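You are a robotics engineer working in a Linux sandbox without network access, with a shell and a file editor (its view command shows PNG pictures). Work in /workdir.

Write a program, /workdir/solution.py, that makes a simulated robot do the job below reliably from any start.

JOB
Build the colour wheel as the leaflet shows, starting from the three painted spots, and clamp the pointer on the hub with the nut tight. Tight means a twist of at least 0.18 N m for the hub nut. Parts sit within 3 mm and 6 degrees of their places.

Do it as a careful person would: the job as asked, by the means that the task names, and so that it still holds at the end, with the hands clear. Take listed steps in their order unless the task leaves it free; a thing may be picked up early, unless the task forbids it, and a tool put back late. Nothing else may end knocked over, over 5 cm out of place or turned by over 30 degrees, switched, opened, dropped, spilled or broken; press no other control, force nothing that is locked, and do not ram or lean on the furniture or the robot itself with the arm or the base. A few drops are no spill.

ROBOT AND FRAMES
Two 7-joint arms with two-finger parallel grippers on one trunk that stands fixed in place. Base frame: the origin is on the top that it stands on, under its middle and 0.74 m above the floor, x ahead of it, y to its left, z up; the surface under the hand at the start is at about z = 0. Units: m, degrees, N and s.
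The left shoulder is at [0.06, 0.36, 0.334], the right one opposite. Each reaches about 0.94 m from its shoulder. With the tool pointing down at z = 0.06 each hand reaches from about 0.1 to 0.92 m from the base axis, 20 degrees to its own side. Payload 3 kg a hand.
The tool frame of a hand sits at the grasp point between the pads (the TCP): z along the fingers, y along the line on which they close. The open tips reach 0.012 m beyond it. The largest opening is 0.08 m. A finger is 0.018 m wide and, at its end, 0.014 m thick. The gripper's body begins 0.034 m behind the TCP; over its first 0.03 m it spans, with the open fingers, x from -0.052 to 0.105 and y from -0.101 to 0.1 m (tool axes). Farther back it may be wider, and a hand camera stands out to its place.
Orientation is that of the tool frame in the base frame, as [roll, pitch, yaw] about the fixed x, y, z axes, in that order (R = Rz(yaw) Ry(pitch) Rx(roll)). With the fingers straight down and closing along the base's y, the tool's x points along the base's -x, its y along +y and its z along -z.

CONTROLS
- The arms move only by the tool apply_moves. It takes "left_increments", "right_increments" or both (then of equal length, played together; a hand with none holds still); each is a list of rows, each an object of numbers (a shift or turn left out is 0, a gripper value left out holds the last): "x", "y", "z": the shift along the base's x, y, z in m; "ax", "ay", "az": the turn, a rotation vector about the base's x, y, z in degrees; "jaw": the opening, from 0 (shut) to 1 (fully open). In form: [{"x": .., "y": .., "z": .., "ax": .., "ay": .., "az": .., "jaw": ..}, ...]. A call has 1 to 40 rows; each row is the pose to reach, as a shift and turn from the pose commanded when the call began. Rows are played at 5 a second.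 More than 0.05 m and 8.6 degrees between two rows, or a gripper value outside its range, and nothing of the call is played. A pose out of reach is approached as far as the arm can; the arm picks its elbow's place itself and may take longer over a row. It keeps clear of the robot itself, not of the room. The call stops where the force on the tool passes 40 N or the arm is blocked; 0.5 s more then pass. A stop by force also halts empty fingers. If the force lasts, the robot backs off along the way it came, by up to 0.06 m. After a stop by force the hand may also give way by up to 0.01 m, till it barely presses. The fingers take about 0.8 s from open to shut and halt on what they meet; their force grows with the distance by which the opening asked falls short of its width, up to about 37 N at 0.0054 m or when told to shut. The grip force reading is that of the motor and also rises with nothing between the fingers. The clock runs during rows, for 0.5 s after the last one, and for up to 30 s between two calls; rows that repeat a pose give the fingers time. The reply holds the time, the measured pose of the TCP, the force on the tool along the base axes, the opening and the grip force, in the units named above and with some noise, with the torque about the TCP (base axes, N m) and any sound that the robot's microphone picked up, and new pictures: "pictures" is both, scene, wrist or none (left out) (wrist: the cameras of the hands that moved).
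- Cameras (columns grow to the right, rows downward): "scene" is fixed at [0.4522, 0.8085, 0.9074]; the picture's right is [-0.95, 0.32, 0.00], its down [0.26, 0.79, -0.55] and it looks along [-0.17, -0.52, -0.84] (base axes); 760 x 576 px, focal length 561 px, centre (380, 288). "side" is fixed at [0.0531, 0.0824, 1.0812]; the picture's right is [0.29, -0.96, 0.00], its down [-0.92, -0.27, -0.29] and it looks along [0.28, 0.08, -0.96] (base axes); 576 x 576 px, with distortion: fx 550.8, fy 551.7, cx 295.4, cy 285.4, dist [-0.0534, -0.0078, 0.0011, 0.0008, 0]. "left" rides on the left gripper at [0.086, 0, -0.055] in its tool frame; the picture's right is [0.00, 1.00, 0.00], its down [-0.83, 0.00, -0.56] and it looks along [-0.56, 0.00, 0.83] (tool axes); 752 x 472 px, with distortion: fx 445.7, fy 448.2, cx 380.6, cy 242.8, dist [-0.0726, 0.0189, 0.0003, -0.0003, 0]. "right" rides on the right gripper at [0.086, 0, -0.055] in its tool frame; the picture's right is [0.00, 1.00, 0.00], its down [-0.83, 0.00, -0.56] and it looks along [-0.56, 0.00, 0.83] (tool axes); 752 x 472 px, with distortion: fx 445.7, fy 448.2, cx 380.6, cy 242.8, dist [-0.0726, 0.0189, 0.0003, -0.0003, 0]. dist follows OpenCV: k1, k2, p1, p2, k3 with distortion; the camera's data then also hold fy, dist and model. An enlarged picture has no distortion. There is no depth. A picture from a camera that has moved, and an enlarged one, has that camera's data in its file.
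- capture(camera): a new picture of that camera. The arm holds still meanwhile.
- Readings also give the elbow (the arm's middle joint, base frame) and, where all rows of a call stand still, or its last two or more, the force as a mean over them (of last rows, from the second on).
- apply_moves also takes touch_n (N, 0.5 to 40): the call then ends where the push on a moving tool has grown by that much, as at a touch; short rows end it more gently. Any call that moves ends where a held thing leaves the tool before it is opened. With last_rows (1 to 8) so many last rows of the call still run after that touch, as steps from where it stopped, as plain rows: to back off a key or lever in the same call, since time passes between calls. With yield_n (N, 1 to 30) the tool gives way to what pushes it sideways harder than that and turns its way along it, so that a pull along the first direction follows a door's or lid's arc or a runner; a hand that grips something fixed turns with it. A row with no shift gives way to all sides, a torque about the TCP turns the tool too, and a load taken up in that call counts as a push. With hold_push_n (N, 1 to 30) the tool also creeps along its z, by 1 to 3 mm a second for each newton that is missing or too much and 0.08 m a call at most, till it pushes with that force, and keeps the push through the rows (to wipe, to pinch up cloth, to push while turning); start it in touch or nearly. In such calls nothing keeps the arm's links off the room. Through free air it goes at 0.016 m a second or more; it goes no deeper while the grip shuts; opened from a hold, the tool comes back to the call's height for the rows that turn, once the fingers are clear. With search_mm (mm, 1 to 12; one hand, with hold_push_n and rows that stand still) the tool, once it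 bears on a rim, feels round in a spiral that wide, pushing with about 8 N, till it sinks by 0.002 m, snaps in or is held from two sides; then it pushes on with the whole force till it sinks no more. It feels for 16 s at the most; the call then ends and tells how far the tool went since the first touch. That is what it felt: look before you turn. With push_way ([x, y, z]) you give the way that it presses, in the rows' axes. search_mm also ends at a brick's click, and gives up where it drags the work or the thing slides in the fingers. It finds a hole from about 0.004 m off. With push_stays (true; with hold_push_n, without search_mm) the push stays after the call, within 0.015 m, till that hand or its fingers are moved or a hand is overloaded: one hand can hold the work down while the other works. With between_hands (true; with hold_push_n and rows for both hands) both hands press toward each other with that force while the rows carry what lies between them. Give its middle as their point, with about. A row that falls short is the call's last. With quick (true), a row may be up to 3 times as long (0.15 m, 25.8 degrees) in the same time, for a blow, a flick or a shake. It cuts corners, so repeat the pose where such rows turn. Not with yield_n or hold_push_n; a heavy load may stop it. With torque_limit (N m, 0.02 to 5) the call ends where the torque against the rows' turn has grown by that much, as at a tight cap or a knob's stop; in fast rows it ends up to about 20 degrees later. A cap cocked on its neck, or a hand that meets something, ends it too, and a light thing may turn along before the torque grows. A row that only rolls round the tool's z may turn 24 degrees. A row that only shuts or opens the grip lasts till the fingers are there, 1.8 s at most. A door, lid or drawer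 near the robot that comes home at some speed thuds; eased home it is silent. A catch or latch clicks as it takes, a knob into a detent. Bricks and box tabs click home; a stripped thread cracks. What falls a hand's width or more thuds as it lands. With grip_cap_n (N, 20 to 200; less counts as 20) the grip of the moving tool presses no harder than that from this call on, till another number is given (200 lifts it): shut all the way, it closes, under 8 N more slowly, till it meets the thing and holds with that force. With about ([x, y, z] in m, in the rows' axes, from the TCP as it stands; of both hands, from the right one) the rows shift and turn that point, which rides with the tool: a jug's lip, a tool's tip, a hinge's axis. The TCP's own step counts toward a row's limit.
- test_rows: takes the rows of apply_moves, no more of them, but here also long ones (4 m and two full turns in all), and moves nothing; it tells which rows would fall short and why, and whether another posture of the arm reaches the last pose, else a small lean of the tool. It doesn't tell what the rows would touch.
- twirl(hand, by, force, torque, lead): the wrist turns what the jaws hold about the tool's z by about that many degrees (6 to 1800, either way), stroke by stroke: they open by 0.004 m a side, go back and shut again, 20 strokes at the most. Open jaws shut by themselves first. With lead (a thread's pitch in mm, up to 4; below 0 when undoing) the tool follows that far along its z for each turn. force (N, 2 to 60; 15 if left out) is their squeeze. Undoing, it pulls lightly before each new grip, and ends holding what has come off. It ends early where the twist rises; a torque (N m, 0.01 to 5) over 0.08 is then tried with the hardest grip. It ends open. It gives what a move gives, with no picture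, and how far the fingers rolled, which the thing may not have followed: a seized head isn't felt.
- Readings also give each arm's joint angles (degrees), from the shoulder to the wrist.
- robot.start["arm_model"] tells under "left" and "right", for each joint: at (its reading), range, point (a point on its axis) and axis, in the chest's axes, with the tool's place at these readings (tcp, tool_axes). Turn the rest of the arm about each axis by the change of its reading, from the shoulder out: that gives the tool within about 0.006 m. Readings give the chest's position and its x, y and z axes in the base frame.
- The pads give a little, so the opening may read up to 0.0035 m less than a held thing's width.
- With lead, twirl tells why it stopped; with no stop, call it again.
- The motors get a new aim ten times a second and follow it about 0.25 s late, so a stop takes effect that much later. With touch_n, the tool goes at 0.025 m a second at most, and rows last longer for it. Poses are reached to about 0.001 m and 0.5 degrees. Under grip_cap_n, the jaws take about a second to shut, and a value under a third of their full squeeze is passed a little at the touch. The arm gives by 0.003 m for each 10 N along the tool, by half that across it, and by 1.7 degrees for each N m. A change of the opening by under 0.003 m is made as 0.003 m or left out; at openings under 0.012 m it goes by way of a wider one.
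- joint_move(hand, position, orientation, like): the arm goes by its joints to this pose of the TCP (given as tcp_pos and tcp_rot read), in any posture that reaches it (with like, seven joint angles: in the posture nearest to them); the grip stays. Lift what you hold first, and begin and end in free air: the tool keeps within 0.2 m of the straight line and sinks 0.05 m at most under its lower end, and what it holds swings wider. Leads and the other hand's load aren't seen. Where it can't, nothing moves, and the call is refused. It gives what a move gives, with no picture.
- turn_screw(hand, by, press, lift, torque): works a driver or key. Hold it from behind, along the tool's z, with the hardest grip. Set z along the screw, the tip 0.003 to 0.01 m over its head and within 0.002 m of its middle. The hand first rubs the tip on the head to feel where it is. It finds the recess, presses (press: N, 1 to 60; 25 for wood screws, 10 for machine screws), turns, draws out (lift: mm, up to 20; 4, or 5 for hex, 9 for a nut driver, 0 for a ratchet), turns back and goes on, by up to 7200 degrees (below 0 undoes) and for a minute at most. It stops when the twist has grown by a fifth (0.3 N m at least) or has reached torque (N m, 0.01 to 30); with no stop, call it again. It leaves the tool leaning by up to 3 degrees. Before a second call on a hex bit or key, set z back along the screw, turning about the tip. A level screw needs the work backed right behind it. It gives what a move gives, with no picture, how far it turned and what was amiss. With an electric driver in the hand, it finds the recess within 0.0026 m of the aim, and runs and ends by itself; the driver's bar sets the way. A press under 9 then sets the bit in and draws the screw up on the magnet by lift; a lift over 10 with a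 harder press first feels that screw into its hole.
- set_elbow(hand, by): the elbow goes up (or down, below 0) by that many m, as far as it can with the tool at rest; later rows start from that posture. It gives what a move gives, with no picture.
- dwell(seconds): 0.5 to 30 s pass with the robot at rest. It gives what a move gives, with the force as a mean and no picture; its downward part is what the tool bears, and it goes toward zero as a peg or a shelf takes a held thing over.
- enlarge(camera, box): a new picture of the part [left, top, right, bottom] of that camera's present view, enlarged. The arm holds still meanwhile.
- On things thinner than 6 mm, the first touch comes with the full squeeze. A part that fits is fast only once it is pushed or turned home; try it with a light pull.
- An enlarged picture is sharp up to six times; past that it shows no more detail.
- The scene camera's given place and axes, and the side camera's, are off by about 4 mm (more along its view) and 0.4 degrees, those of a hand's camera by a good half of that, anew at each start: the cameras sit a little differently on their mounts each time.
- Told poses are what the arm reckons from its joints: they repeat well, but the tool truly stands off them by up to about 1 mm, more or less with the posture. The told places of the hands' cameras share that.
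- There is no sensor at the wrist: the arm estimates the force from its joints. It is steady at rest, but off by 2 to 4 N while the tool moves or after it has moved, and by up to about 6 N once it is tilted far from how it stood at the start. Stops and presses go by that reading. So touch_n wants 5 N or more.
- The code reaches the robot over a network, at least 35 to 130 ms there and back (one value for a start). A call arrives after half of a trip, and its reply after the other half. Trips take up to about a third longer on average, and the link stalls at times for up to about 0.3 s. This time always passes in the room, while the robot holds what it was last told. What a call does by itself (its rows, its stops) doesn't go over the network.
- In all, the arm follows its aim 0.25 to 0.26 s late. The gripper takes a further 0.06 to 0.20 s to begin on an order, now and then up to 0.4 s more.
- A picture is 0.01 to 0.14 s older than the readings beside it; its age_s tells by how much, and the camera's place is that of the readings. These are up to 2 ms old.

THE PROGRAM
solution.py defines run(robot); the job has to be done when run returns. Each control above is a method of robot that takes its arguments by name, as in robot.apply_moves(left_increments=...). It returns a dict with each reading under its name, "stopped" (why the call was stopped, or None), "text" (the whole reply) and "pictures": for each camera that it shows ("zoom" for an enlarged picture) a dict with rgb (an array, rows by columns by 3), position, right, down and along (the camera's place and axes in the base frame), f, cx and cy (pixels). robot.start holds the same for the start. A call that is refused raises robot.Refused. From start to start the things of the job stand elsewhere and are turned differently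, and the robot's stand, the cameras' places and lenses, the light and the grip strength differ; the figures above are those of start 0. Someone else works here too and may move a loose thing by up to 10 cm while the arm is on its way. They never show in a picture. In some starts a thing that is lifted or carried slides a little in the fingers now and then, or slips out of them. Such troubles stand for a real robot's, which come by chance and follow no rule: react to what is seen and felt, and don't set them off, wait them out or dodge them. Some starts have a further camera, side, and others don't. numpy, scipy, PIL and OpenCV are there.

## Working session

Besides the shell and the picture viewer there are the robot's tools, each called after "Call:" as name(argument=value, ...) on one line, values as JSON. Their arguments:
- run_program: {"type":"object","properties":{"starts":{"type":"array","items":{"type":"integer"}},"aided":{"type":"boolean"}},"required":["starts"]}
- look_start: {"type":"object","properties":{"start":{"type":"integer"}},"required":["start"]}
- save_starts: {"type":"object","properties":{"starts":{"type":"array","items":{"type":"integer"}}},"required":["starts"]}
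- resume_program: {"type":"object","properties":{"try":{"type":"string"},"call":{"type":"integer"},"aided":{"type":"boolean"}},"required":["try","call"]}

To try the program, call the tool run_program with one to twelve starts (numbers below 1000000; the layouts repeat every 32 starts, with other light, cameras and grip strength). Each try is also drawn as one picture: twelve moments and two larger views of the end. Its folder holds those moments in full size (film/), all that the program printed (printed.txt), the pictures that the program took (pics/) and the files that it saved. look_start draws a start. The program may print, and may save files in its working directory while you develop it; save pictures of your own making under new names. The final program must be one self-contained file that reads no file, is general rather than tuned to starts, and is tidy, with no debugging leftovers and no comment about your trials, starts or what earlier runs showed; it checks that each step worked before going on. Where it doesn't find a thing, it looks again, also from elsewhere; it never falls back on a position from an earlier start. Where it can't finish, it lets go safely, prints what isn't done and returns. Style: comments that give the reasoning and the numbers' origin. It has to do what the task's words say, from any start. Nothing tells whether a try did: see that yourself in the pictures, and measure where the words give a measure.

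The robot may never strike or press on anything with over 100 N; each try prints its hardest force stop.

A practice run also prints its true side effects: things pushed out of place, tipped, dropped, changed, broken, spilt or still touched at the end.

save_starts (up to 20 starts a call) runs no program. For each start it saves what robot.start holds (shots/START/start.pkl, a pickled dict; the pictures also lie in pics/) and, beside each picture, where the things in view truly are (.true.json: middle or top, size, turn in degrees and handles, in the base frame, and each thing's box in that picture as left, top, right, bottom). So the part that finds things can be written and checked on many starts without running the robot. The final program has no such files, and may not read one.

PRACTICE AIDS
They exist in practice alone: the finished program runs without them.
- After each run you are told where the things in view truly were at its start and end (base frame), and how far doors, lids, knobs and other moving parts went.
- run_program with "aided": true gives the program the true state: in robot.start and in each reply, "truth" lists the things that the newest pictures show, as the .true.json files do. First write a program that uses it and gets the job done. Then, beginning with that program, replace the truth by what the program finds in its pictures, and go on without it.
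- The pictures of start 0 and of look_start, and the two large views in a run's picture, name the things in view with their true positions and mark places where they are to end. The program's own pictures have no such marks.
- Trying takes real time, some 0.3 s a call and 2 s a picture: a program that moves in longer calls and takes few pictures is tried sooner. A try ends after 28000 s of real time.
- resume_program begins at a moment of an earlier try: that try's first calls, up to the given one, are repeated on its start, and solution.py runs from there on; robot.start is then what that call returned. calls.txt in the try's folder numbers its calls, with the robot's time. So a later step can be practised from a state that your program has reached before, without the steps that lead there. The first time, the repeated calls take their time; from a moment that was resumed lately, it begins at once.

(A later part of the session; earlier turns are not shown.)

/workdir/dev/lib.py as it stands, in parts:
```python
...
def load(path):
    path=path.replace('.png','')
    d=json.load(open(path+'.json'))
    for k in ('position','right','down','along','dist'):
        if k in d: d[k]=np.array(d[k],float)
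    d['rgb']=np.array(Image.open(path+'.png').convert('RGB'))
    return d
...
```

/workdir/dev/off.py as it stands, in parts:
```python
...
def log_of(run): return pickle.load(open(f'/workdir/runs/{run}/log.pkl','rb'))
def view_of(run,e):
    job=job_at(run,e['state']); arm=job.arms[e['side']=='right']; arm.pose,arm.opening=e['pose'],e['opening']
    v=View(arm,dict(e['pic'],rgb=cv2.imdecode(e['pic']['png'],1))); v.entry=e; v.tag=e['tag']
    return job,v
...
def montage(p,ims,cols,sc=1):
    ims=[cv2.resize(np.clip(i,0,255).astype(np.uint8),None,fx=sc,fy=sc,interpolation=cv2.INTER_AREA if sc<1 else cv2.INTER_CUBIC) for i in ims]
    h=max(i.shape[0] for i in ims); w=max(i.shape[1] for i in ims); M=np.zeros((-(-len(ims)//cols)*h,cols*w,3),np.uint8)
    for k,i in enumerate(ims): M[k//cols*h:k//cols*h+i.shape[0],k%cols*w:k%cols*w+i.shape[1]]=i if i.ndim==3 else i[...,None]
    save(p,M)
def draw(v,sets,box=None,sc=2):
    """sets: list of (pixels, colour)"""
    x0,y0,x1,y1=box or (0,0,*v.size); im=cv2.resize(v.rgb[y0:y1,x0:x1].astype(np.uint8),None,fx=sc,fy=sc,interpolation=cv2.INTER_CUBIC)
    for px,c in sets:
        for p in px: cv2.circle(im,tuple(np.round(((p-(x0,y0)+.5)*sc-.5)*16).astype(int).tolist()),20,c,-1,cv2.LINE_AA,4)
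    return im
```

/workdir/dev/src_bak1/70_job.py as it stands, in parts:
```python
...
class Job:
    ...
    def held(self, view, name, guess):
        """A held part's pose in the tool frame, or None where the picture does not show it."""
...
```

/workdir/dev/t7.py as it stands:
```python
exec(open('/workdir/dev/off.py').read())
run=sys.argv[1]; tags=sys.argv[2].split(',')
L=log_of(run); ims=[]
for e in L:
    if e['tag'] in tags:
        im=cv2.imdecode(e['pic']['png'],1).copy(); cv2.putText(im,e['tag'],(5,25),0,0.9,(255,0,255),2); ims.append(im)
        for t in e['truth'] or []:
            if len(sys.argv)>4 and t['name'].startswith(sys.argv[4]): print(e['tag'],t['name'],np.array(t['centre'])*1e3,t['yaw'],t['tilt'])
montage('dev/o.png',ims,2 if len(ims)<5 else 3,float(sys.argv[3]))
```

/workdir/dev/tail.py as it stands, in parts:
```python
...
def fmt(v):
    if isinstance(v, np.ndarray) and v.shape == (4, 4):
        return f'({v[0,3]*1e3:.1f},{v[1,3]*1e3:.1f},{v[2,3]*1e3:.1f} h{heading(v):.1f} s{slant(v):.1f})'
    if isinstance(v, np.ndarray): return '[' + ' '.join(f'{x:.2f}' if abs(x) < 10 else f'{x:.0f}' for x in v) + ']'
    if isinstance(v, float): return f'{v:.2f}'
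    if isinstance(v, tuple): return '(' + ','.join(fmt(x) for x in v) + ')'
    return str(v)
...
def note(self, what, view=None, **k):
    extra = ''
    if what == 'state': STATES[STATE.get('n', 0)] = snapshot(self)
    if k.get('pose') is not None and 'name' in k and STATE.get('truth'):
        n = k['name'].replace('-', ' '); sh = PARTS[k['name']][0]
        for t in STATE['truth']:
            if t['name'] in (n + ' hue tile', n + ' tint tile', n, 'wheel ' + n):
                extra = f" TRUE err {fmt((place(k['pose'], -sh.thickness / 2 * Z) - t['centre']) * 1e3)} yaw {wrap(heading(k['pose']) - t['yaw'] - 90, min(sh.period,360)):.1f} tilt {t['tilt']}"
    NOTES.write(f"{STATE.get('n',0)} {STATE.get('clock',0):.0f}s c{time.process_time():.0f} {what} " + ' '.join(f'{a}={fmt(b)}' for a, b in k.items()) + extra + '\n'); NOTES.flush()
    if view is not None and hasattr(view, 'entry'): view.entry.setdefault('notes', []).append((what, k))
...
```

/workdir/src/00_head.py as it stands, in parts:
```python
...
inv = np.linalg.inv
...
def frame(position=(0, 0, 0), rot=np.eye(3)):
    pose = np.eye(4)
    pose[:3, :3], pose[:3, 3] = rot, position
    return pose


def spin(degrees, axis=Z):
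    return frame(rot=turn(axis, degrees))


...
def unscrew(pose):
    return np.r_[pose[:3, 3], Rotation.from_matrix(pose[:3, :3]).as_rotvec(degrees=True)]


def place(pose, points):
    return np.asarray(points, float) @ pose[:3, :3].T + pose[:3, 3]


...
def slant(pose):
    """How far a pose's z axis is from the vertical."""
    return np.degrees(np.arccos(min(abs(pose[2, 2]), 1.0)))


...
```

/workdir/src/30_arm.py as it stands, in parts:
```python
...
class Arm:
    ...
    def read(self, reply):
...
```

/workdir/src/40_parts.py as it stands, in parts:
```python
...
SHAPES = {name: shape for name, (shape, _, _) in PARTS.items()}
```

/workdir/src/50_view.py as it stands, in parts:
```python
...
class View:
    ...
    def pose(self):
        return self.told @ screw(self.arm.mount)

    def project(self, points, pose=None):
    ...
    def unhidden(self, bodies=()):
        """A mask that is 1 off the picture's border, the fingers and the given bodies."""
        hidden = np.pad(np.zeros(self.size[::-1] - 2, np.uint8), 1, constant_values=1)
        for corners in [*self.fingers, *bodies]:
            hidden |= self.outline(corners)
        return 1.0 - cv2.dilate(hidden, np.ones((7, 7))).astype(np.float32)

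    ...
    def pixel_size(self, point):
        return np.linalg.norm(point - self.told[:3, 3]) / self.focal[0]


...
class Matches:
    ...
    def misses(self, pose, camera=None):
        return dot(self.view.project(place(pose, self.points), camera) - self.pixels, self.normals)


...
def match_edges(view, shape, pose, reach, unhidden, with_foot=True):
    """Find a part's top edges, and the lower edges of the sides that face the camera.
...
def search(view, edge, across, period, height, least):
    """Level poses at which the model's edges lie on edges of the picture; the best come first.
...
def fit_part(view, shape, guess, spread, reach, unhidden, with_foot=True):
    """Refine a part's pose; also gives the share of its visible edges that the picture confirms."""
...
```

```bash
cd /workdir && python3 dev/t7.py 038_start4 318,319,320,331,341,342 0.6 "red orange"; cp dev/o.png dev/o2.png; sed -n '/^29[0-9] /,/^37[0-9] /p' runs/038_start4/notes.txt | grep -vE " (refusal|split|state|disc|part|refused) " | cut -c1-190 | head -40
```

```text
320 red orange hue tile [410. 432.  18.] 162.0 24
331 red orange hue tile [410. 432.  18.] 162.0 24
291 560s c98 held name=blue-green q=0.97 pose=(285.5,357.2,79.4 h98.7 s1.6) first=0 d=[0.42 -0.31 -0.24 -1.13 -0.03 -0.24]
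292 561s c98 align off=[0.09 -0.18 -0.25 -0.18 -0.35 -0.14]
293 562s c98 held name=blue-green q=1.00 pose=(285.6,356.9,40.4 h99.2 s1.1) first=0 d=[-0.28 0.02 -0.61 1.00 -0.09 0.14]
294 563s c98 align off=[0.19 -0.27 0.79 -0.07 -0.10 0.06]
295 564s c98 in left=-0.69 off=[-0.15 -0.03 0.69 0.03 0.40 0.06] force=[-2.50 -0.80 2.70] q=[-2.40 17 18 159 135 -6.70 68]
298 568s c99 check name=blue-green q=0.98 pose=(285.9,356.3,26.2 h99.0 s0.1) lift=0.39 d=[-0.18 -0.26 0.29 0.10 0.18 0.11] close=True
298 568s c99 plan name=yellow-green arm=left cost=0.00 firm=True
301 575s c101 pick name=yellow-green pose=(159.6,662.4,16.8 h80.3 s0.0)
303 579s c101 down off=[0.12 -0.16 0.25 -0.00 -0.40 -0.10] q=[-75 16 -0.50 167 -11 -2.50 -74]
304 580s c101 shut d=-0.90 force=[0.00 -0.70 -1.20]
307 585s c101 held name=yellow-green q=1.00 pose=(385.6,317.9,80.7 h39.3 s1.5) first=0 d=[0.54 0.11 0.70 1.52 0.02 0.28]
308 586s c101 align off=[-0.06 -0.20 0.71 0.20 0.11 0.15]
309 587s c101 held name=yellow-green q=1.00 pose=(385.7,318.3,39.5 h38.5 s0.5) first=0 d=[-0.23 -0.14 -0.43 -1.11 -0.26 -0.33]
310 588s c101 align off=[0.44 -0.18 0.17 -0.17 -0.25 -0.09]
311 589s c101 in left=-0.17 off=[0.10 0.57 0.17 0.13 0.25 -0.09] force=[-1.50 0.30 0.90] q=[-23 16 17 162 -50 5.70 -6.80]
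314 592s c101 check name=yellow-green q=1.00 pose=(385.9,319.4,26.4 h39.1 s0.1) lift=0.74 d=[0.29 0.45 0.40 -0.40 -0.33 0.08] close=True
314 592s c102 plan name=red-orange arm=left cost=76.00 firm=False
317 598s c103 pick name=red-orange pose=(410.1,432.5,19.3 h-108.2 s0.0) TRUE err [0.11 0.50 -5.22] yaw -0.2 tilt 24
317 598s c103 plan name=red-orange arm=left cost=48.00 firm=True
320 605s c105 SETBACK why=the red-orange is not where it was
325 614s c111 plan name=red-orange arm=left cost=76.00 firm=False
328 624s c112 pick name=red-orange pose=(410.3,432.9,19.5 h-108.0 s0.0) TRUE err [0.33 0.86 -4.98] yaw 0.0 tilt 24
328 624s c112 plan name=red-orange arm=left cost=78.00 firm=True
331 630s c114 SETBACK why=the red-orange is not where it was
336 640s c124 plan name=red-orange arm=left cost=0.00 firm=True
339 653s c126 pick name=red-orange pose=(409.7,432.1,27.4 h-105.1 s17.6) TRUE err [0.82 1.70 3.19] yaw 2.9 tilt 24
341 657s c126 down off=[0.72 0.31 0.12 -0.00 -0.32 0.12] q=[40 30 -29 145 127 -3.30 52]
342 659s c126 shut d=-42.00 force=[-1.40 0.00 -1.90]
343 660s c126 SETBACK why=the fingers did not close on the red-orange
350 677s c131 plan name=red-orange arm=left cost=60.00 firm=False
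354 688s c133 pick name=red-orange pose=(416.5,444.8,17.2 h-111.3 s0.0) TRUE err [-0.53 0.83 -0.26] yaw -0.3 tilt 0
356 692s c133 down off=[-0.82 -0.61 0.14 -0.10 -0.20 0.08] q=[-17 19 1.70 158 -7.70 3.10 -157]
357 694s c133 shut d=-1.22 force=[-0.40 -0.30 -1.20]
364 707s c135 stopped why=stopped in row 9 (left hand): the force on the tool changed by as much as was asked; the commanded pose now lies on the row's line, as far along as the tool got
364 707s c135 put name=red-orange pose=(362.2,40.0,16.9 h0.0 s0.0) left=0.14 TRUE err [-0.85 0.00 -0.64] yaw 0.0 tilt 0
366 710s c135 plan name=red-orange arm=right cost=0.00 firm=True
```

View /workdir/dev/o2.png

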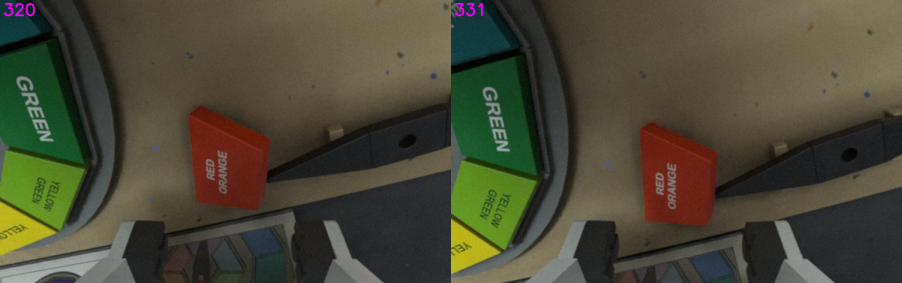

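```bash
cd /workdir && cat > dev/n.sh <<'EOF'
# notes of a run between two calls: dev/n.sh 038_start11 190 210
awk -v a=$2 -v b=$3 '$1>=a && $1<=b' runs/$1/notes.txt | grep -vE " (refusal|split|state|part|refused|align) " | cut -c1-${4:-175}
EOF
sh dev/n.sh 038_start11 192 210; echo; sh dev/n.sh 038_start11 328 352; echo; sh dev/n.sh 038_start12 292 301;  sh dev/n.sh 038_start12 345 366
```

```text
193 359s c68 held name=red-orange q=1.00 pose=(356.6,92.2,41.0 h-89.6 s0.1) first=0 d=[-0.33 0.03 -0.17 -0.24 0.09 -0.03] TRUE err [-0.38 0.16 -0.46] yaw 0.4 tilt 1
193 359s c68 disc n=96 q=0.79 step=[0.23 -0.04 1.24 0.23 -0.42 0.08]
195 361s c68 in left=2.13 off=[0.53 0.23 -2.12 0.15 -0.12 0.16] force=[-1.90 3.10 7.90] q=[44 18 -1.70 154 -0.30 8.50 -137]
197 363s c69 held name=red-orange q=0.92 pose=(345.4,91.2,36.1 h-89.8 s1.1) first=30 d=[-0.03 -12 0.06 -1.34 -0.03 -0.21] TRUE err [-12 -0.74 -0.38] yaw 0.2 tilt 1
197 363s c69 disc n=95 q=0.79 step=[0.17 -0.30 1.62 0.39 -0.47 -0.03]
199 366s c69 stopped why=stopped in row 3 (left hand): the force on the tool changed by as much as was asked; the commanded pose now lies on the row's line, as far along as th
199 366s c69 in left=2.91 off=[-0.05 0.32 -2.92 -0.33 0.29 0.02] force=[0.10 1.00 -0.30] q=[45 18 -4.00 153 -2.60 7.10 -135]
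201 367s c69 held name=red-orange q=0.94 pose=(360.5,92.6,43.6 h-90.2 s0.3) first=30 d=[-0.92 3.38 4.18 -1.02 -0.13 -0.34] TRUE err [-8.57 0.59 3.08] yaw -0.2 tilt 3
201 367s c69 disc n=105 q=0.40 step=[4.60 -0.27 1.45 0.03 -0.19 -0.01]
201 367s c69 SETBACK why=the disc is not where it was
204 371s c70 disc n=489 q=0.90 step=[-1.53 -0.90 -0.29 0.17 0.13 0.65]
208 381s c72 stopped why=stopped in row 8 (left hand): the force on the tool changed by as much as was asked; the commanded pose now lies on the row's line, as far along as th
208 381s c72 put name=red-orange pose=(401.0,0.0,16.9 h0.0 s0.0) left=3.93 TRUE err [-0.04 -9.00 -0.59] yaw -1.0 tilt 1
210 383s c72 plan name=red-orange arm=left cost=24.00 firm=True

329 571s c88 held name=peach q=0.97 pose=(384.0,161.7,78.4 h-57.6 s1.2) first=0 d=[0.47 -0.73 0.02 1.10 -0.08 -0.09] TRUE err [1.15 -0.19 0.92] yaw 0.4 tilt 0
329 571s c88 disc n=340 q=0.92 step=[0.12 -0.37 0.16 -0.01 -0.02 0.05]
331 573s c88 held name=peach q=1.00 pose=(384.1,162.0,39.9 h-57.9 s1.0) first=0 d=[-0.06 -0.28 -0.61 -1.25 -0.22 0.05] TRUE err [0.99 -0.07 0.43] yaw 0.1 tilt 1
331 573s c88 disc n=205 q=0.87 step=[-0.14 -0.37 -0.02 0.09 0.12 -0.11]
333 576s c88 in left=0.33 off=[-0.08 -0.05 -0.33 0.07 0.20 -0.01] force=[-1.50 2.60 4.10] q=[34 16 -2.30 157 1.30 6.60 -117]
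336 578s c88 disc n=438 q=0.95 step=[0.07 0.36 0.26 0.23 -0.06 -0.10]
336 578s c88 check name=peach q=1.00 pose=(385.0,162.5,28.6 h-57.8 s2.0) lift=3.31 d=[-0.17 0.99 2.27 1.85 0.05 0.13] close=True TRUE err [2.14 0.69 2.11] yaw 0.2 tilt 0
336 578s c88 SETBACK why=the peach is not in its place
339 583s c89 disc n=781 q=0.98 step=[-1.76 0.83 0.26 -0.09 0.27 -0.79]
343 594s c92 plan name=peach arm=right cost=0.00 firm=True
346 601s c93 pick name=peach pose=(383.0,160.1,27.0 h-58.0 s0.0) TRUE err [0.04 -1.91 0.46] yaw -0.0 tilt 0
348 604s c93 down off=[0.41 -0.20 0.16 -0.20 -0.20 0.08] q=[58 38 0.50 112 -0.40 30 26]
349 605s c93 shut d=-1.40 force=[-0.40 0.60 -2.40]
352 608s c93 held name=peach q=1.00 pose=(384.7,161.5,78.3 h-57.4 s1.0) first=2 d=[0.84 1.00 -0.01 -0.74 -0.24 0.24] TRUE err [-0.45 -1.52 0.78] yaw -0.4 tilt 0
352 608s c93 disc n=285 q=0.95 step=[1.07 -1.81 -0.08 -0.24 0.03 -0.10]

294 512s c91 held name=peach q=1.00 pose=(377.5,161.9,79.3 h-61.0 s0.3) first=0 d=[-0.00 0.13 0.80 0.27 0.16 -0.54] TRUE err [-0.47 -1.10 -0.20] yaw -0.0 tilt 0
294 512s c91 disc n=370 q=0.96 step=[0.47 -0.44 -0.04 -0.04 -0.27 0.05]
296 514s c91 held name=peach q=1.00 pose=(377.7,160.9,40.2 h-60.3 s0.3) first=0 d=[-0.14 0.09 0.11 -0.82 -0.10 -0.26] TRUE err [-0.36 -1.10 -0.29] yaw -0.3 tilt 0
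296 514s c91 disc n=220 q=0.92 step=[-0.27 -0.24 -0.13 -0.01 -0.10 0.12]
298 516s c91 in left=-0.40 off=[-0.27 -0.02 0.40 -0.08 0.07 0.23] force=[-2.90 -1.90 3.40] q=[36 17 -2.70 158 2.60 4.50 -119]
301 519s c91 disc n=459 q=0.96 step=[-0.79 1.68 -0.14 -0.06 -0.21 -0.06]
301 519s c91 check name=peach q=1.00 pose=(378.2,163.2,28.3 h-60.1 s2.3) lift=3.39 d=[0.14 1.58 2.14 2.12 -0.20 0.01] close=True TRUE err [1.45 0.29 1.83] yaw -0.1 tilt 0
301 519s c91 SETBACK why=the peach is not in its place
345 596s c101 in left=0.88 off=[-0.11 0.29 -0.88 0.08 -0.04 0.01] force=[-0.80 -1.20 5.60] q=[66 39 0.10 111 1.40 29 -25]
348 599s c102 disc n=462 q=0.95 step=[-0.26 0.02 0.29 -0.28 -0.08 0.09]
348 599s c102 check name=lilac q=1.00 pose=(309.1,201.9,27.0 h179.7 s1.1) lift=0.88 d=[0.08 0.24 0.55 0.76 0.40 -0.31] close=True TRUE err [-0.86 -1.25 0.49] yaw -0.3 tilt 0
348 599s c102 plan name=peach arm=right cost=0.00 firm=True
351 603s c103 pick name=peach pose=(376.6,163.5,26.7 h-60.2 s0.0) TRUE err [-1.43 -0.46 0.15] yaw -0.2 tilt 0
351 603s c103 plan name=peach arm=right cost=108.00 firm=True
354 608s c104 pick name=peach pose=(376.9,163.8,26.6 h-60.1 s0.0) TRUE err [-1.14 -0.23 0.09] yaw -0.1 tilt 0
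356 612s c104 stopped why=stopped in row 6 (right hand): the force on the tool changed by as much as was asked; the commanded pose now lies on the row's line, as far along as 
356 612s c104 down off=[-2.60 1.15 -8.58 -0.38 -0.10 0.06] q=[60 36 -4.90 119 -41 8.80 67]
356 612s c104 SETBACK why=the fingers did not get down over the peach
359 620s c105 disc n=852 q=0.99 step=[-0.39 0.59 0.21 -0.24 0.03 0.05]
361 623s c108 plan name=peach arm=right cost=108.00 firm=True
364 630s c109 pick name=peach pose=(376.0,163.2,26.6 h-60.0 s0.0) TRUE err [-2.00 -0.80 0.09] yaw -0.0 tilt 0
366 633s c109 down off=[0.92 0.49 -0.50 -0.04 0.10 0.16] q=[55 44 2.20 97 8.60 57 -159]
```

```bash
cd /workdir && cat > dev/t15.py <<'EOF'
exec(open('dev/off.py').read())
ims=[]
for run,tag in (('038_start11','336'),('038_start12','301'),('038_start11','197'),('038_start3','448')):
  for e in log_of(run):
    if e['tag']!=tag: continue
    job,v=view_of(run,e)
    for what,k in e['notes']:
        if what in('check','held'):
            sh=SHAPES[k['name']]; pose=k['pose']; u=v.unhidden()
            m=match_edges(v,sh,pose,0.001,u,what=='held'); sets=[(v.project(place(pose,sh.edge)),(0,0,255)),(m.pixels[m.telling],(255,0,0))]
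            x,y=np.clip(v.project(pose[:3,3]),(170,120),(582,352)).astype(int); ims.append(draw(v,sets,(x-170,y-120,x+170,y+120),1.8)); print(run,tag,k['q'],fmt(k['d']))
montage('dev/o.png',ims[:6],2)
EOF
python3 dev/t15.py
```

```text
038_start11 336 1.0 [-0.17 0.99 2.27 1.85 0.05 0.13]
038_start12 301 1.0 [0.14 1.58 2.14 2.12 -0.20 0.01]
038_start11 197 0.9166666666666666 [-0.03 -12 0.06 -1.34 -0.03 -0.21]
038_start3 448 0.7948717948717948 [-0.45 0.06 -0.15 -1.06 -3.82 0.17]
```

View /workdir/dev/o.png

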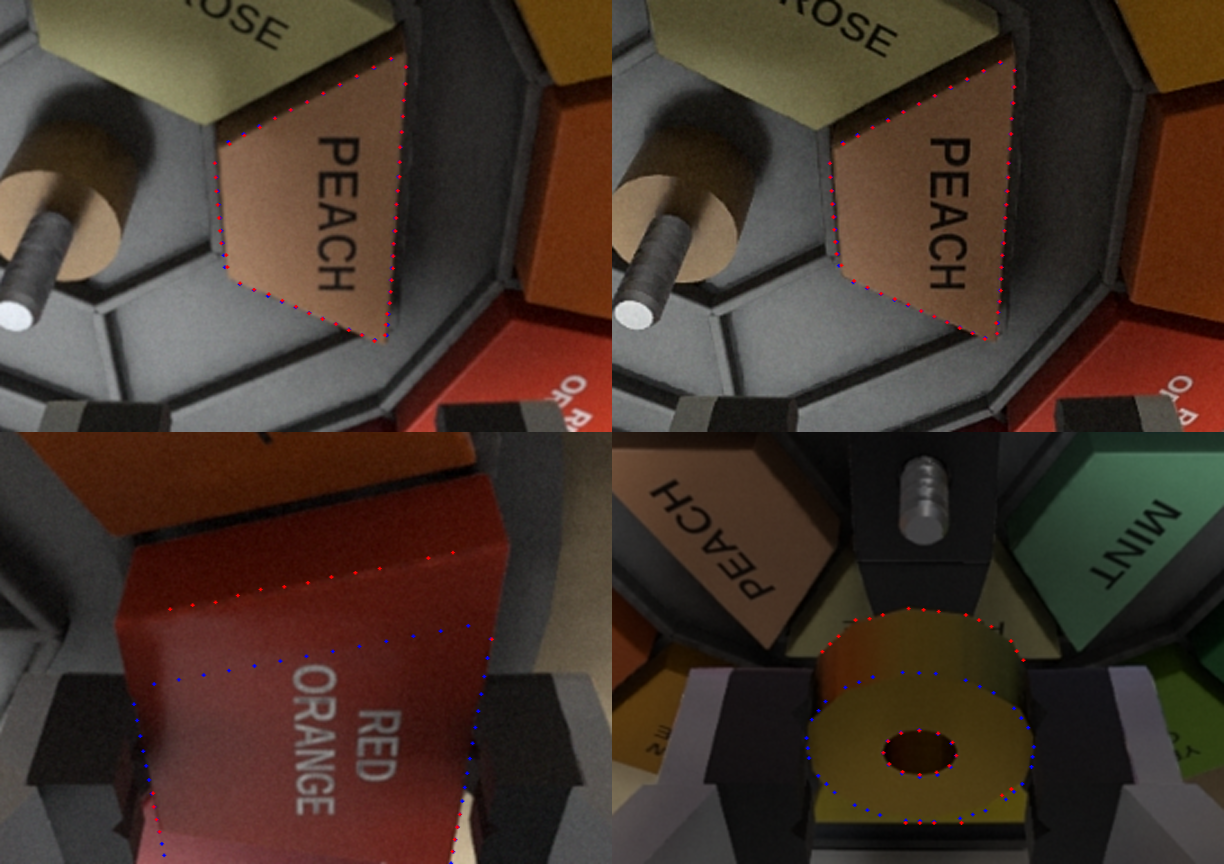

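```bash
cd /workdir && cat > dev/t16.py <<'EOF'
exec(open('dev/off.py').read())
import collections
D=[]
for d in sorted(glob.glob('runs/03[78]_start*')):
    run=os.path.basename(d)
    for e in log_of(run):
        for what,k in e.get('notes',[]):
            if what=='check' and k['close'] or what=='held' and (k['first']>0 or k['q']<0.96): D.append((run,e,what,k)); 
    print(run,len(D),flush=True)
pickle.dump(D,open('dev/checks.pkl','wb'))
by=collections.defaultdict(list)
for run,e,what,k in D:
    if what=='check': by[k['name']].append(k['lift'])
for n,v in by.items(): print(n,np.sort(v).round(1)[[0,len(v)//2,-3,-2,-1]])
for run,e,what,k in D:
    if what=='held' and (k['q']<0.9 or np.abs(k['d'][:3]).max()>1.5 or np.abs(k['d'][3:]).max()>3): print(run,e['tag'],k['name'],round(k['q'],2),k['first'],fmt(k['d']))
EOF
python3 dev/t16.py | tail -n +16
```

```text
038_start8 366
038_start9 390
red [-1.2  0.5  0.8  0.9  1. ]
blue [-0.2  0.4  1.4  1.5  1.5]
yellow [-0.3  0.2  0.5  1.   1. ]
orange [-0.4  0.5  1.1  1.3  1.3]
violet [-0.1  0.6  1.2  1.8  1.9]
green [-0.7  0.2  0.9  1.1  1.2]
yellow-orange [-0.2  0.4  0.7  0.8  0.8]
red-orange [-0.3  0.5  0.8  0.8  1. ]
red-violet [-0.6 -0.1  0.8  0.8  0.9]
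blue-violet [-0.6  0.2  0.7  0.8  1. ]
blue-green [-1.7  0.2  0.4  0.4  0.6]
yellow-green [-0.1  0.1  0.5  0.5  0.7]
primrose [0.2 0.8 1.  1.  1.3]
peach [-0.6  0.6  2.7  3.3  3.4]
rose [-1.1  0.3  0.7  1.1  1.1]
lilac [-0.1  1.   1.3  1.4  1.4]
sky [-0.6  0.5  0.9  1.   1. ]
mint [-0.7 -0.1  0.7  0.7  0.7]
pointer [0.5 1.  1.8 2.1 2.3]
nut [-0.   0.4  0.7  0.7  0.7]
037_start15 160 green 0.96 25 [0.61 -3.32 -1.81 9.26 -1.80 -0.67]
037_start15 409 nut 0.97 23 [0.34 0.24 -0.64 0.47 -3.75 0.20]
037_start17 162 violet 0.98 1 [-0.47 1.39 -2.33 -1.38 0.05 -0.13]
037_start17 269 yellow-green 1.0 1 [-0.83 -0.95 -4.10 2.69 0.11 -0.25]
037_start17 425 pointer 0.98 1 [-2.29 -0.12 -3.66 0.01 0.25 0.03]
037_start2 134 violet 1.0 5 [0.39 -4.50 -1.32 9.15 -0.98 -0.17]
037_start2 168 green 0.96 30 [0.24 -3.87 -0.29 13 -1.28 -0.81]
037_start2 214 red-orange 1.0 1 [-0.20 -0.33 -4.03 -0.75 0.08 0.04]
037_start2 216 red-orange 0.85 30 [0.18 -10 0.29 -1.37 -0.10 -0.23]
037_start2 220 red-orange 0.95 30 [-0.43 10 2.64 11 1.06 0.84]
037_start2 511 nut 0.8 30 [0.41 0.12 -1.16 -1.01 -3.67 0.22]
037_start27 396 nut 0.76 30 [0.22 -0.46 -0.57 0.11 0.00 -0.04]
037_start28 302 peach 0.76 30 [1.12 -7.46 -3.87 11 -0.58 0.14]
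037_start4 303 red-violet 0.98 1 [-0.33 -1.78 -3.96 0.68 -0.12 0.09]
037_start5 318 primrose 0.89 30 [0.68 -2.24 0.61 -1.80 0.12 -0.14]
037_start5 391 lilac 1.0 1 [-1.01 2.47 3.67 1.89 0.22 0.08]
037_start5 445 pointer 0.98 1 [-1.87 -0.57 0.31 -0.01 -0.96 0.02]
038_start11 152 green 1.0 7 [-0.39 -1.14 -3.89 1.41 -0.04 0.14]
038_start11 154 green 1.0 1 [0.31 0.80 -1.62 1.17 0.23 0.34]
038_start11 197 red-orange 0.92 30 [-0.03 -12 0.06 -1.34 -0.03 -0.21]
038_start11 201 red-orange 0.94 30 [-0.92 3.38 4.18 -1.02 -0.13 -0.34]
038_start11 259 blue-violet 1.0 1 [0.55 0.13 -5.03 0.60 -0.13 -0.32]
038_start11 460 nut 0.82 30 [-0.45 0.14 -0.49 -2.80 -3.78 0.14]
038_start12 174 yellow-orange 1.0 1 [-0.23 -1.34 -4.92 0.40 0.02 -0.04]
038_start12 260 yellow-green 1.0 2 [-0.00 1.81 -5.53 0.56 -0.22 -0.26]
038_start12 442 nut 0.82 30 [-0.24 0.37 -0.55 -0.12 -0.46 0.00]
038_start12 444 nut 0.89 30 [0.13 -0.21 0.17 -0.09 -0.02 -0.00]
038_start14 311 primrose 0.83 30 [1.11 -6.81 -2.07 10 -0.87 -0.25]
038_start23 227 red-violet 1.0 1 [-0.00 -0.47 -5.03 0.82 0.00 0.17]
038_start25 46 red 1.0 1 [-0.35 2.20 -1.31 0.36 0.19 -0.01]
038_start25 66 blue 1.0 19 [-0.37 9.96 0.85 -4.69 0.37 -0.41]
038_start25 70 blue 1.0 4 [-0.24 -10 -0.68 0.12 -0.38 0.12]
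038_start3 448 nut 0.79 30 [-0.45 0.06 -0.15 -1.06 -3.82 0.17]
038_start3 466 nut 0.8 30 [-0.02 -0.34 -0.74 -3.66 -1.06 -0.18]
038_start3 468 nut 1.0 11 [-0.49 0.17 0.42 3.81 1.64 0.19]
038_start8 106 yellow 1.0 1 [-0.71 1.98 -0.86 0.60 -0.11 0.32]
038_start8 402 rose 0.96 30 [-0.12 -0.71 1.57 3.45 -0.10 0.55]
038_start9 65 blue 1.0 2 [-0.55 0.41 -5.41 -0.85 -0.06 0.20]
038_start9 96 yellow 1.0 9 [0.28 -7.62 0.41 0.06 0.04 0.03]
038_start9 102 yellow 1.0 1 [0.22 -2.02 0.58 2.71 0.06 -0.02]
038_start9 161 violet 1.0 1 [-0.34 -0.35 -1.74 0.20 -0.20 -0.08]
```

```bash
cd /workdir && cat > dev/t17.py <<'EOF'
import re,glob,numpy as np
E=[]
for f in sorted(glob.glob('runs/03[78]_start*/notes.txt')):
    for l in open(f):
        if ' held ' in l and 'TRUE' in l:
            e=np.array(re.search(r'TRUE err \[(.*?)\]',l).group(1).split(),float); s=float(re.search(r' s([\d.]+)\)',l).group(1)); t=float(l.split()[-1]); yaw=float(l.split()[-3])
            E.append(np.r_[e,s-t,yaw])
            if np.abs(e).max()>2.3 or abs(s-t)>3 or 'first=30' in l: print(f.split('/')[1],re.sub(r'pose=\(.* s','(s',l.strip())[:170])
E=np.array(E); print(len(E),np.median(np.abs(E),0),np.percentile(np.abs(E),95,axis=0))
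EOF
python3 dev/t17.py
```

```text
037_start17 219 392s c81 held name=red-orange q=0.95 (s0.9) first=30 d=[0.03 0.98 -1.19 1.04 -0.11 0.11] TRUE err [0.48 0.42 -0.63] yaw -0.2 tilt 1
037_start2 216 398s c79 held name=red-orange q=0.85 (s1.0) first=30 d=[0.18 -10 0.29 -1.37 -0.10 -0.23] TRUE err [-10 -0.40 0.24] yaw -0.2 tilt 1
037_start2 220 402s c80 held name=red-orange q=0.95 (s12.1) first=30 d=[-0.43 10 2.64 11 1.06 0.84] TRUE err [1.07 0.19 0.67] yaw 0.1 tilt 11
037_start2 379 741s c162 held name=primrose q=1.00 (s0.6) first=0 d=[0.28 0.19 -1.44 0.75 0.02 0.17] TRUE err [0.76 1.03 2.35] yaw -0.0 tilt 1
037_start2 432 812s c167 held name=lilac q=0.96 (s0.7) first=30 d=[-0.05 -0.10 0.16 0.19 0.20 0.25] TRUE err [0.42 -0.05 1.17] yaw 0.2 tilt 1
037_start28 52 132s c50 held name=yellow q=0.97 (s1.1) first=0 d=[0.62 -1.26 -0.31 -0.98 0.01 -0.38] TRUE err [0.25 -2.83 -0.13] yaw -0.7 tilt 1
037_start28 208 394s c73 held name=red-violet q=1.00 (s0.3) first=0 d=[-0.16 -0.38 -1.18 0.42 -0.44 0.18] TRUE err [0.47 -2.50 -0.18] yaw 0.3 tilt 0
037_start28 210 396s c73 held name=red-violet q=1.00 (s0.4) first=0 d=[0.17 -0.08 -0.01 -0.11 -0.16 0.10] TRUE err [-0.13 -2.42 -0.58] yaw -0.1 tilt 0
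037_start28 302 539s c81 held name=peach q=0.76 (s10.9) first=30 d=[1.12 -7.46 -3.87 11 -0.58 0.14] TRUE err [-1.09 -2.17 -0.53] yaw -0.3 tilt 12
037_start5 318 577s c88 held name=primrose q=0.89 (s1.8) first=30 d=[0.68 -2.24 0.61 -1.80 0.12 -0.14] TRUE err [0.26 -1.21 1.51] yaw -0.1 tilt 0
038_start11 197 363s c69 held name=red-orange q=0.92 (s1.1) first=30 d=[-0.03 -12 0.06 -1.34 -0.03 -0.21] TRUE err [-12 -0.74 -0.38] yaw 0.2 tilt 1
038_start11 201 367s c69 held name=red-orange q=0.94 (s0.3) first=30 d=[-0.92 3.38 4.18 -1.02 -0.13 -0.34] TRUE err [-8.57 0.59 3.08] yaw -0.2 tilt 3
038_start11 354 610s c94 held name=peach q=0.96 (s0.7) first=30 d=[0.27 -0.01 0.31 -0.60 0.23 -0.30] TRUE err [0.16 -1.76 0.42] yaw -0.5 tilt 1
038_start12 68 151s c54 held name=blue q=0.95 (s0.6) first=30 d=[-0.40 -0.32 0.49 -0.49 -0.00 -0.28] TRUE err [-0.14 -0.28 1.19] yaw -0.4 tilt 1
038_start14 311 556s c90 held name=primrose q=0.83 (s10.1) first=30 d=[1.11 -6.81 -2.07 10 -0.87 -0.25] TRUE err [0.31 -1.41 0.56] yaw -1.5 tilt 11
038_start14 313 558s c90 held name=primrose q=0.95 (s1.0) first=30 d=[-0.25 -0.80 -0.69 -0.74 -0.91 -0.11] TRUE err [0.37 -1.99 -0.09] yaw -0.8 tilt 4
038_start23 84 184s c57 held name=blue q=0.95 (s0.5) first=30 d=[0.00 -0.21 0.30 -0.10 -0.13 -0.07] TRUE err [1.34 -1.06 1.87] yaw -0.4 tilt 1
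038_start23 213 412s c77 held name=red-orange q=0.96 (s0.8) first=30 d=[0.49 -0.13 -0.05 -0.45 0.06 -0.09] TRUE err [-0.27 0.55 0.06] yaw 0.2 tilt 1
038_start23 397 735s c110 held name=rose q=0.96 (s0.2) first=30 d=[0.18 -0.14 0.06 0.27 0.07 0.01] TRUE err [-0.58 -0.98 -0.07] yaw 0.2 tilt 1
038_start25 66 149s c51 held name=blue q=1.00 (s4.5) first=19 d=[-0.37 9.96 0.85 -4.69 0.37 -0.41] TRUE err [-7.63 -5.33 1.79] yaw -0.9 tilt 2
038_start3 86 193s c62 held name=blue q=1.00 (s1.2) first=0 d=[-1.86 0.65 0.35 -1.01 -0.22 -0.00] TRUE err [2.39 -1.84 1.55] yaw -0.0 tilt 0
038_start4 619 1183s c170 held name=lilac q=0.96 (s1.5) first=30 d=[0.68 -1.29 -0.46 -1.37 0.30 -0.23] TRUE err [-0.60 0.85 0.54] yaw -0.5 tilt 1
038_start8 402 756s c121 held name=rose q=0.96 (s3.1) first=30 d=[-0.12 -0.71 1.57 3.45 -0.10 0.55] TRUE err [-0.31 -1.07 2.18] yaw 0.7 tilt 0
038_start9 96 206s c55 held name=yellow q=1.00 (s0.2) first=9 d=[0.28 -7.62 0.41 0.06 0.04 0.03] TRUE err [-2.08 -6.41 -1.06] yaw 0.3 tilt 0
038_start9 98 208s c55 held name=yellow q=1.00 (s0.1) first=0 d=[0.13 -0.03 -0.09 0.11 0.03 -0.01] TRUE err [-2.55 -6.37 -0.06] yaw -0.2 tilt 0
038_start9 102 211s c55 held name=yellow q=1.00 (s2.4) first=1 d=[0.22 -2.02 0.58 2.71 0.06 -0.02] TRUE err [-2.97 -8.20 -1.23] yaw 0.2 tilt 4
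510 [0.47  0.585 0.49  0.6   0.3  ] [1.46  1.622 1.481 1.655 0.755]
```

```bash
cd /workdir && cat > dev/t15.py <<'EOF'
exec(open('dev/off.py').read())
ims=[]
for run,tag in [a.split(':') for a in sys.argv[1:]]:
  for e in log_of(run):
    if e['tag']!=tag: continue
    job,v=view_of(run,e)
    for what,k in e['notes']:
        if what in('check','held'):
            sh=SHAPES[k['name']]; pose=k['pose']; u=v.unhidden()
            m=match_edges(v,sh,pose,0.001,u,what=='held'); sets=[(v.project(place(pose,sh.edge)),(0,0,255)),(m.pixels[m.telling],(255,0,0))]
            if what=='held': sets.append((v.project(place(v.tool@inv(job.grip.tool),sh.edge)),(0,255,0)))
            x,y=np.clip(v.project(pose[:3,3]),(170,140),(582,332)).astype(int); ims.append(draw(v,sets,(x-170,y-140,x+170,y+140),1.5)); print(run,tag,k['q'],fmt(k['d']))
montage('dev/o.png',ims[:6],2)
EOF
python3 dev/t15.py 037_start2:216 038_start25:66 038_start9:96 037_start28:302
```

```text
037_start2 216 0.8518518518518519 [0.18 -10 0.29 -1.37 -0.10 -0.23]
038_start25 66 1.0 [-0.37 9.96 0.85 -4.69 0.37 -0.41]
038_start9 96 1.0 [0.28 -7.62 0.41 0.06 0.04 0.03]
037_start28 302 0.7575757575757576 [1.12 -7.46 -3.87 11 -0.58 0.14]
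```

View /workdir/dev/o.png

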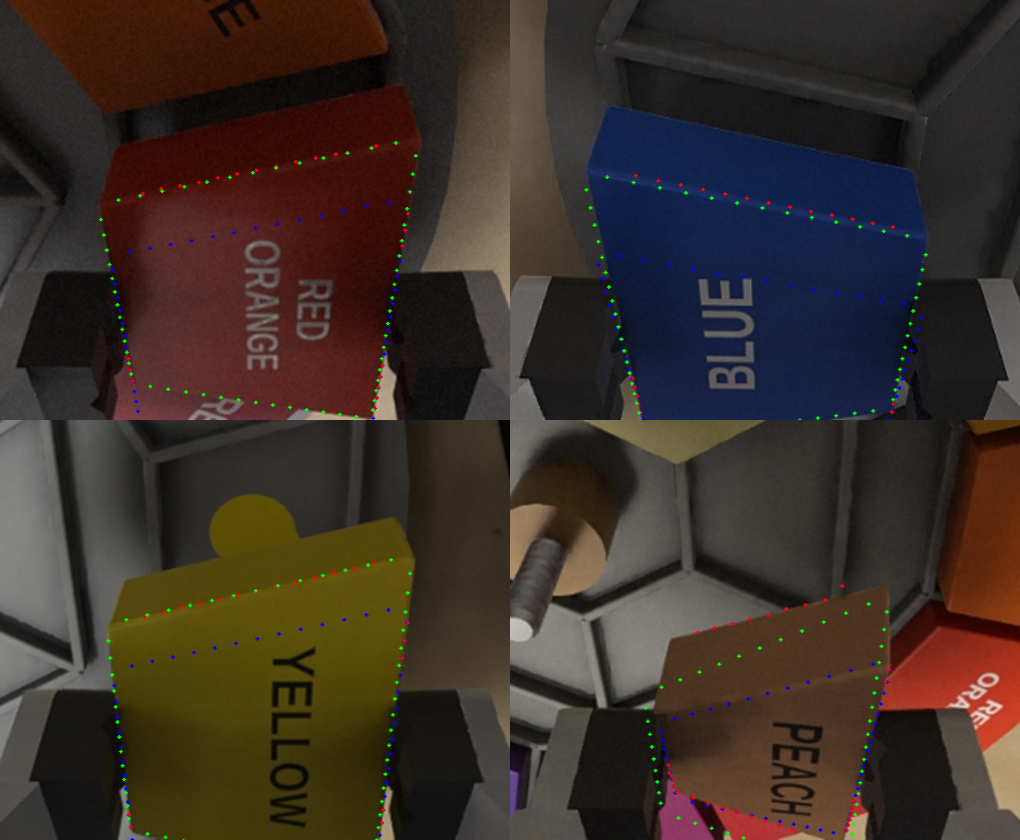

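```bash
cd /workdir && cat > dev/t18.py <<'EOF'
exec(open('dev/off.py').read())
# collect all held views with their truth
H=[]
for d in sorted(glob.glob('runs/03[78]_start*')):
    run=os.path.basename(d)
    for e in log_of(run):
        for what,k in e.get('notes',[]):
            if what=='held' and (k['first']>0 or k['name'] in ('nut','pointer') or int(e['tag'])%7==0): H.append((run,e,k))
pickle.dump(H,open('dev/held.pkl','wb')); print(len(H))
EOF
python3 dev/t18.py; cat > dev/t19.py <<'EOF'
exec(open('dev/off.py').read())
H=pickle.load(open('dev/held.pkl','rb'))
def truth(e,name):
    n=name.replace('-',' ')
    return next((t for t in e['truth'] or [] if t['name'] in (n+' hue tile',n+' tint tile')),None)
out=[]
part=int(sys.argv[1])
for run,e,k in H[part::2]:
    job,view=view_of(run,e); shape,guess=SHAPES[k['name']],inv(job.grip.tool); t=truth(e,k['name'])
    across = np.abs(guess[1, :3]) > 0.7; unhidden=view.unhidden(); R=[]
    for j,(tip,x,z) in enumerate([(0, 0, 0), *itertools.product((0, 8, -8), (0, 0.004, -0.004, 0.008, -0.008), (0, 0.003))]):
        free = 5 if j else 1
        spread = np.r_[np.where(across, 0.0005, 0.0004 * free), np.where(across, 0.6 * free, 0.3)]
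        pose,q=fit_part(view, shape, view.tool @ frame((x, 0, z)) @ spin(tip, Y) @ guess, spread, 0.003, unhidden)
        m=match_edges(view,shape,pose,0.001,unhidden); tol=2*max(0.5,0.00025/view.pixel_size(pose[:3,3]))
        n=int(np.sum(np.abs(m.misses(pose))<tol)) if len(m.points) else 0
        err=(place(pose,-shape.thickness/2*Z)-t['centre'])*1e3 if t else np.full(3,np.nan)
        R.append(np.r_[q,n,unscrew(inv(view.tool@guess)@pose)*[1e3,1e3,1e3,1,1,1],err,slant(pose)-(t['tilt'] if t else np.nan)])
    out.append((run,e['tag'],k['name'],np.array(R)))
pickle.dump(out,open(f'dev/hyp{part}.pkl','wb'))
EOF
time (python3 dev/t19.py 0 & python3 dev/t19.py 1; wait)
```

```text
207
real	0m46.274s
user	1m30.122s
sys	0m0.276s
```

```bash
cd /workdir && cat > dev/t20.py <<'EOF'
import pickle,numpy as np
np.set_printoptions(precision=1,suppress=True,linewidth=200)
D=pickle.load(open('dev/hyp0.pkl','rb'))+pickle.load(open('dev/hyp1.pkl','rb'))
def old(R):
    i=np.flatnonzero(R[:,0]>0.96); return i[0] if len(i) else R[:,0].argmax()
def count(R): return 0 if R[0,0]>0.96 else (R[:,1]*R[:,0]).argmax()
def count2(R): return (R[:,1]*R[:,0]*np.r_[1.08,np.ones(len(R)-1)]).argmax()
for f in (old,count,count2):
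    bad=[];E=[]
    for run,tag,name,R in D:
        r=R[f(R)]; e=r[8:11]
        if not np.isnan(e[0]): E.append(np.abs(np.r_[e,r[11]]))
        if np.abs(e).max()>2.6 or abs(r[11])>3 or r[0]<0.8 or (np.isnan(e[0]) and f is not old and np.abs(r[2:8]-R[old(R),2:8]).max()>2): bad.append(f'   {run} {tag} {name} q{r[0]:.2f} n{r[1]:.0f} (nominal q{R[0,0]:.2f} n{R[0,1]:.0f}) d{r[2:8]} err{r[8:]}')
    print(f.__name__,np.mean(E,0).round(2).tolist()); print('\n'.join(bad))
EOF
python3 dev/t20.py
```

```text
old [0.88, 0.87, 0.63, 0.71]
   037_start2 216 red-orange q0.85 n23 (nominal q0.85 n45) d[  0.2 -10.4   0.3  -1.4  -0.1  -0.2] err[-10.3  -0.4   0.2  -0. ]
   037_start27 396 nut q0.76 n39 (nominal q0.74 n39) d[ 0.2 -0.5 -0.6  0.1  0.  -0. ] err[nan nan nan nan]
   037_start28 302 peach q0.76 n28 (nominal q0.00 n4) d[ 1.1 -7.5 -3.9 11.1 -0.6  0.1] err[-1.1 -2.2 -0.5 -1.1]
   038_start11 197 red-orange q0.92 n21 (nominal q0.58 n26) d[ -0.  -11.9   0.1  -1.3  -0.   -0.2] err[-11.7  -0.7  -0.4   0.1]
   038_start25 66 blue q1.00 n21 (nominal q0.96 n36) d[-0.4 10.   0.9 -4.7  0.4 -0.4] err[-7.6 -5.3  1.8  2.5]
   038_start3 448 nut q0.79 n41 (nominal q0.74 n39) d[-0.5  0.1 -0.2 -1.1 -3.8  0.2] err[nan nan nan nan]
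   038_start8 402 rose q0.96 n30 (nominal q0.90 n31) d[-0.1 -0.7  1.6  3.5 -0.1  0.6] err[-0.3 -1.1  2.2  3.1]
   038_start9 96 yellow q1.00 n20 (nominal q0.95 n34) d[ 0.3 -7.6  0.4  0.1  0.   0. ] err[-2.1 -6.4 -1.1  0.2]
   038_start9 102 yellow q1.00 n19 (nominal q0.95 n18) d[ 0.2 -2.   0.6  2.7  0.1 -0. ] err[-3.  -8.2 -1.2 -1.6]
   038_start11 201 red-orange q0.94 n17 (nominal q0.87 n20) d[-0.9  3.4  4.2 -1.  -0.1 -0.3] err[-8.6  0.6  3.1 -2.7]
   038_start9 98 yellow q1.00 n20 (nominal q1.00 n20) d[ 0.1 -0.  -0.1  0.1  0.  -0. ] err[-2.6 -6.4 -0.1  0.1]
count [0.56, 0.71, 0.56, 0.71]
   037_start27 396 nut q0.75 n41 (nominal q0.74 n39) d[ 1.2 -1.1 -1.5  0.1 -0.7 -0.1] err[nan nan nan nan]
   037_start27 416 nut q0.95 n51 (nominal q0.89 n48) d[ 0.5 -1.3 -1.3 -0.1 -3.4  0.2] err[nan nan nan nan]
   037_start28 302 peach q0.76 n28 (nominal q0.00 n4) d[ 1.1 -7.5 -3.9 11.1 -0.6  0.1] err[-1.1 -2.2 -0.5 -1.1]
   038_start3 448 nut q0.79 n41 (nominal q0.74 n39) d[-0.5  0.1 -0.2 -1.1 -3.8  0.2] err[nan nan nan nan]
   037_start2 511 nut q0.80 n46 (nominal q0.80 n46) d[ 0.4  0.2 -1.2  0.   0.1 -0. ] err[nan nan nan nan]
   037_start27 380 pointer q1.00 n45 (nominal q0.95 n41) d[ 0.5 -0.2 -0.3  0.   2.7  0.1] err[nan nan nan nan]
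   038_start11 460 nut q0.82 n43 (nominal q0.81 n43) d[-0.1 -0.2 -0.9 -1.5 -0.1  0.1] err[nan nan nan nan]
   038_start3 466 nut q0.80 n44 (nominal q0.73 n45) d[ 0.4 -0.6 -1.2 -3.6 -1.5 -0.2] err[nan nan nan nan]
   038_start4 647 pointer q1.00 n43 (nominal q0.95 n40) d[-0.1  0.  -0.5 -0.  -0.4 -0. ] err[nan nan nan nan]
   038_start9 98 yellow q1.00 n20 (nominal q1.00 n20) d[ 0.1 -0.  -0.1  0.1  0.  -0. ] err[-2.6 -6.4 -0.1  0.1]
count2 [0.53, 0.67, 0.55, 0.73]
   037_start2 495 pointer q1.00 n43 (nominal q0.97 n38) d[-0.1  0.3  0.4  0.  -4.1  0.2] err[nan nan nan nan]
   037_start27 396 nut q0.74 n39 (nominal q0.74 n39) d[ 0.2 -0.5 -0.6  0.1 -0.  -0. ] err[nan nan nan nan]
   037_start27 416 nut q0.95 n51 (nominal q0.89 n48) d[ 0.5 -1.3 -1.3 -0.1 -3.4  0.2] err[nan nan nan nan]
   037_start28 302 peach q0.76 n28 (nominal q0.00 n4) d[ 1.1 -7.5 -3.9 11.1 -0.6  0.1] err[-1.1 -2.2 -0.5 -1.1]
   038_start23 496 nut q1.00 n55 (nominal q0.96 n48) d[ 2.1 -1.6 -4.1 -0.2 -1.4  0.1] err[nan nan nan nan]
   038_start3 448 nut q0.79 n41 (nominal q0.74 n39) d[-0.5  0.1 -0.2 -1.1 -3.8  0.2] err[nan nan nan nan]
   037_start2 511 nut q0.80 n46 (nominal q0.80 n46) d[ 0.4  0.2 -1.2  0.   0.1 -0. ] err[nan nan nan nan]
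   037_start27 380 pointer q1.00 n45 (nominal q0.95 n41) d[ 0.5 -0.2 -0.3  0.   2.7  0.1] err[nan nan nan nan]
   038_start11 460 nut q0.81 n43 (nominal q0.81 n43) d[-0.3  0.3 -0.5 -0.5 -0.1  0. ] err[nan nan nan nan]
   038_start3 466 nut q0.73 n45 (nominal q0.73 n45) d[-0.3 -0.2 -0.6 -0.2 -0.1  0. ] err[nan nan nan nan]
   038_start4 647 pointer q1.00 n43 (nominal q0.95 n40) d[-0.1  0.  -0.5 -0.  -0.4 -0. ] err[nan nan nan nan]
```

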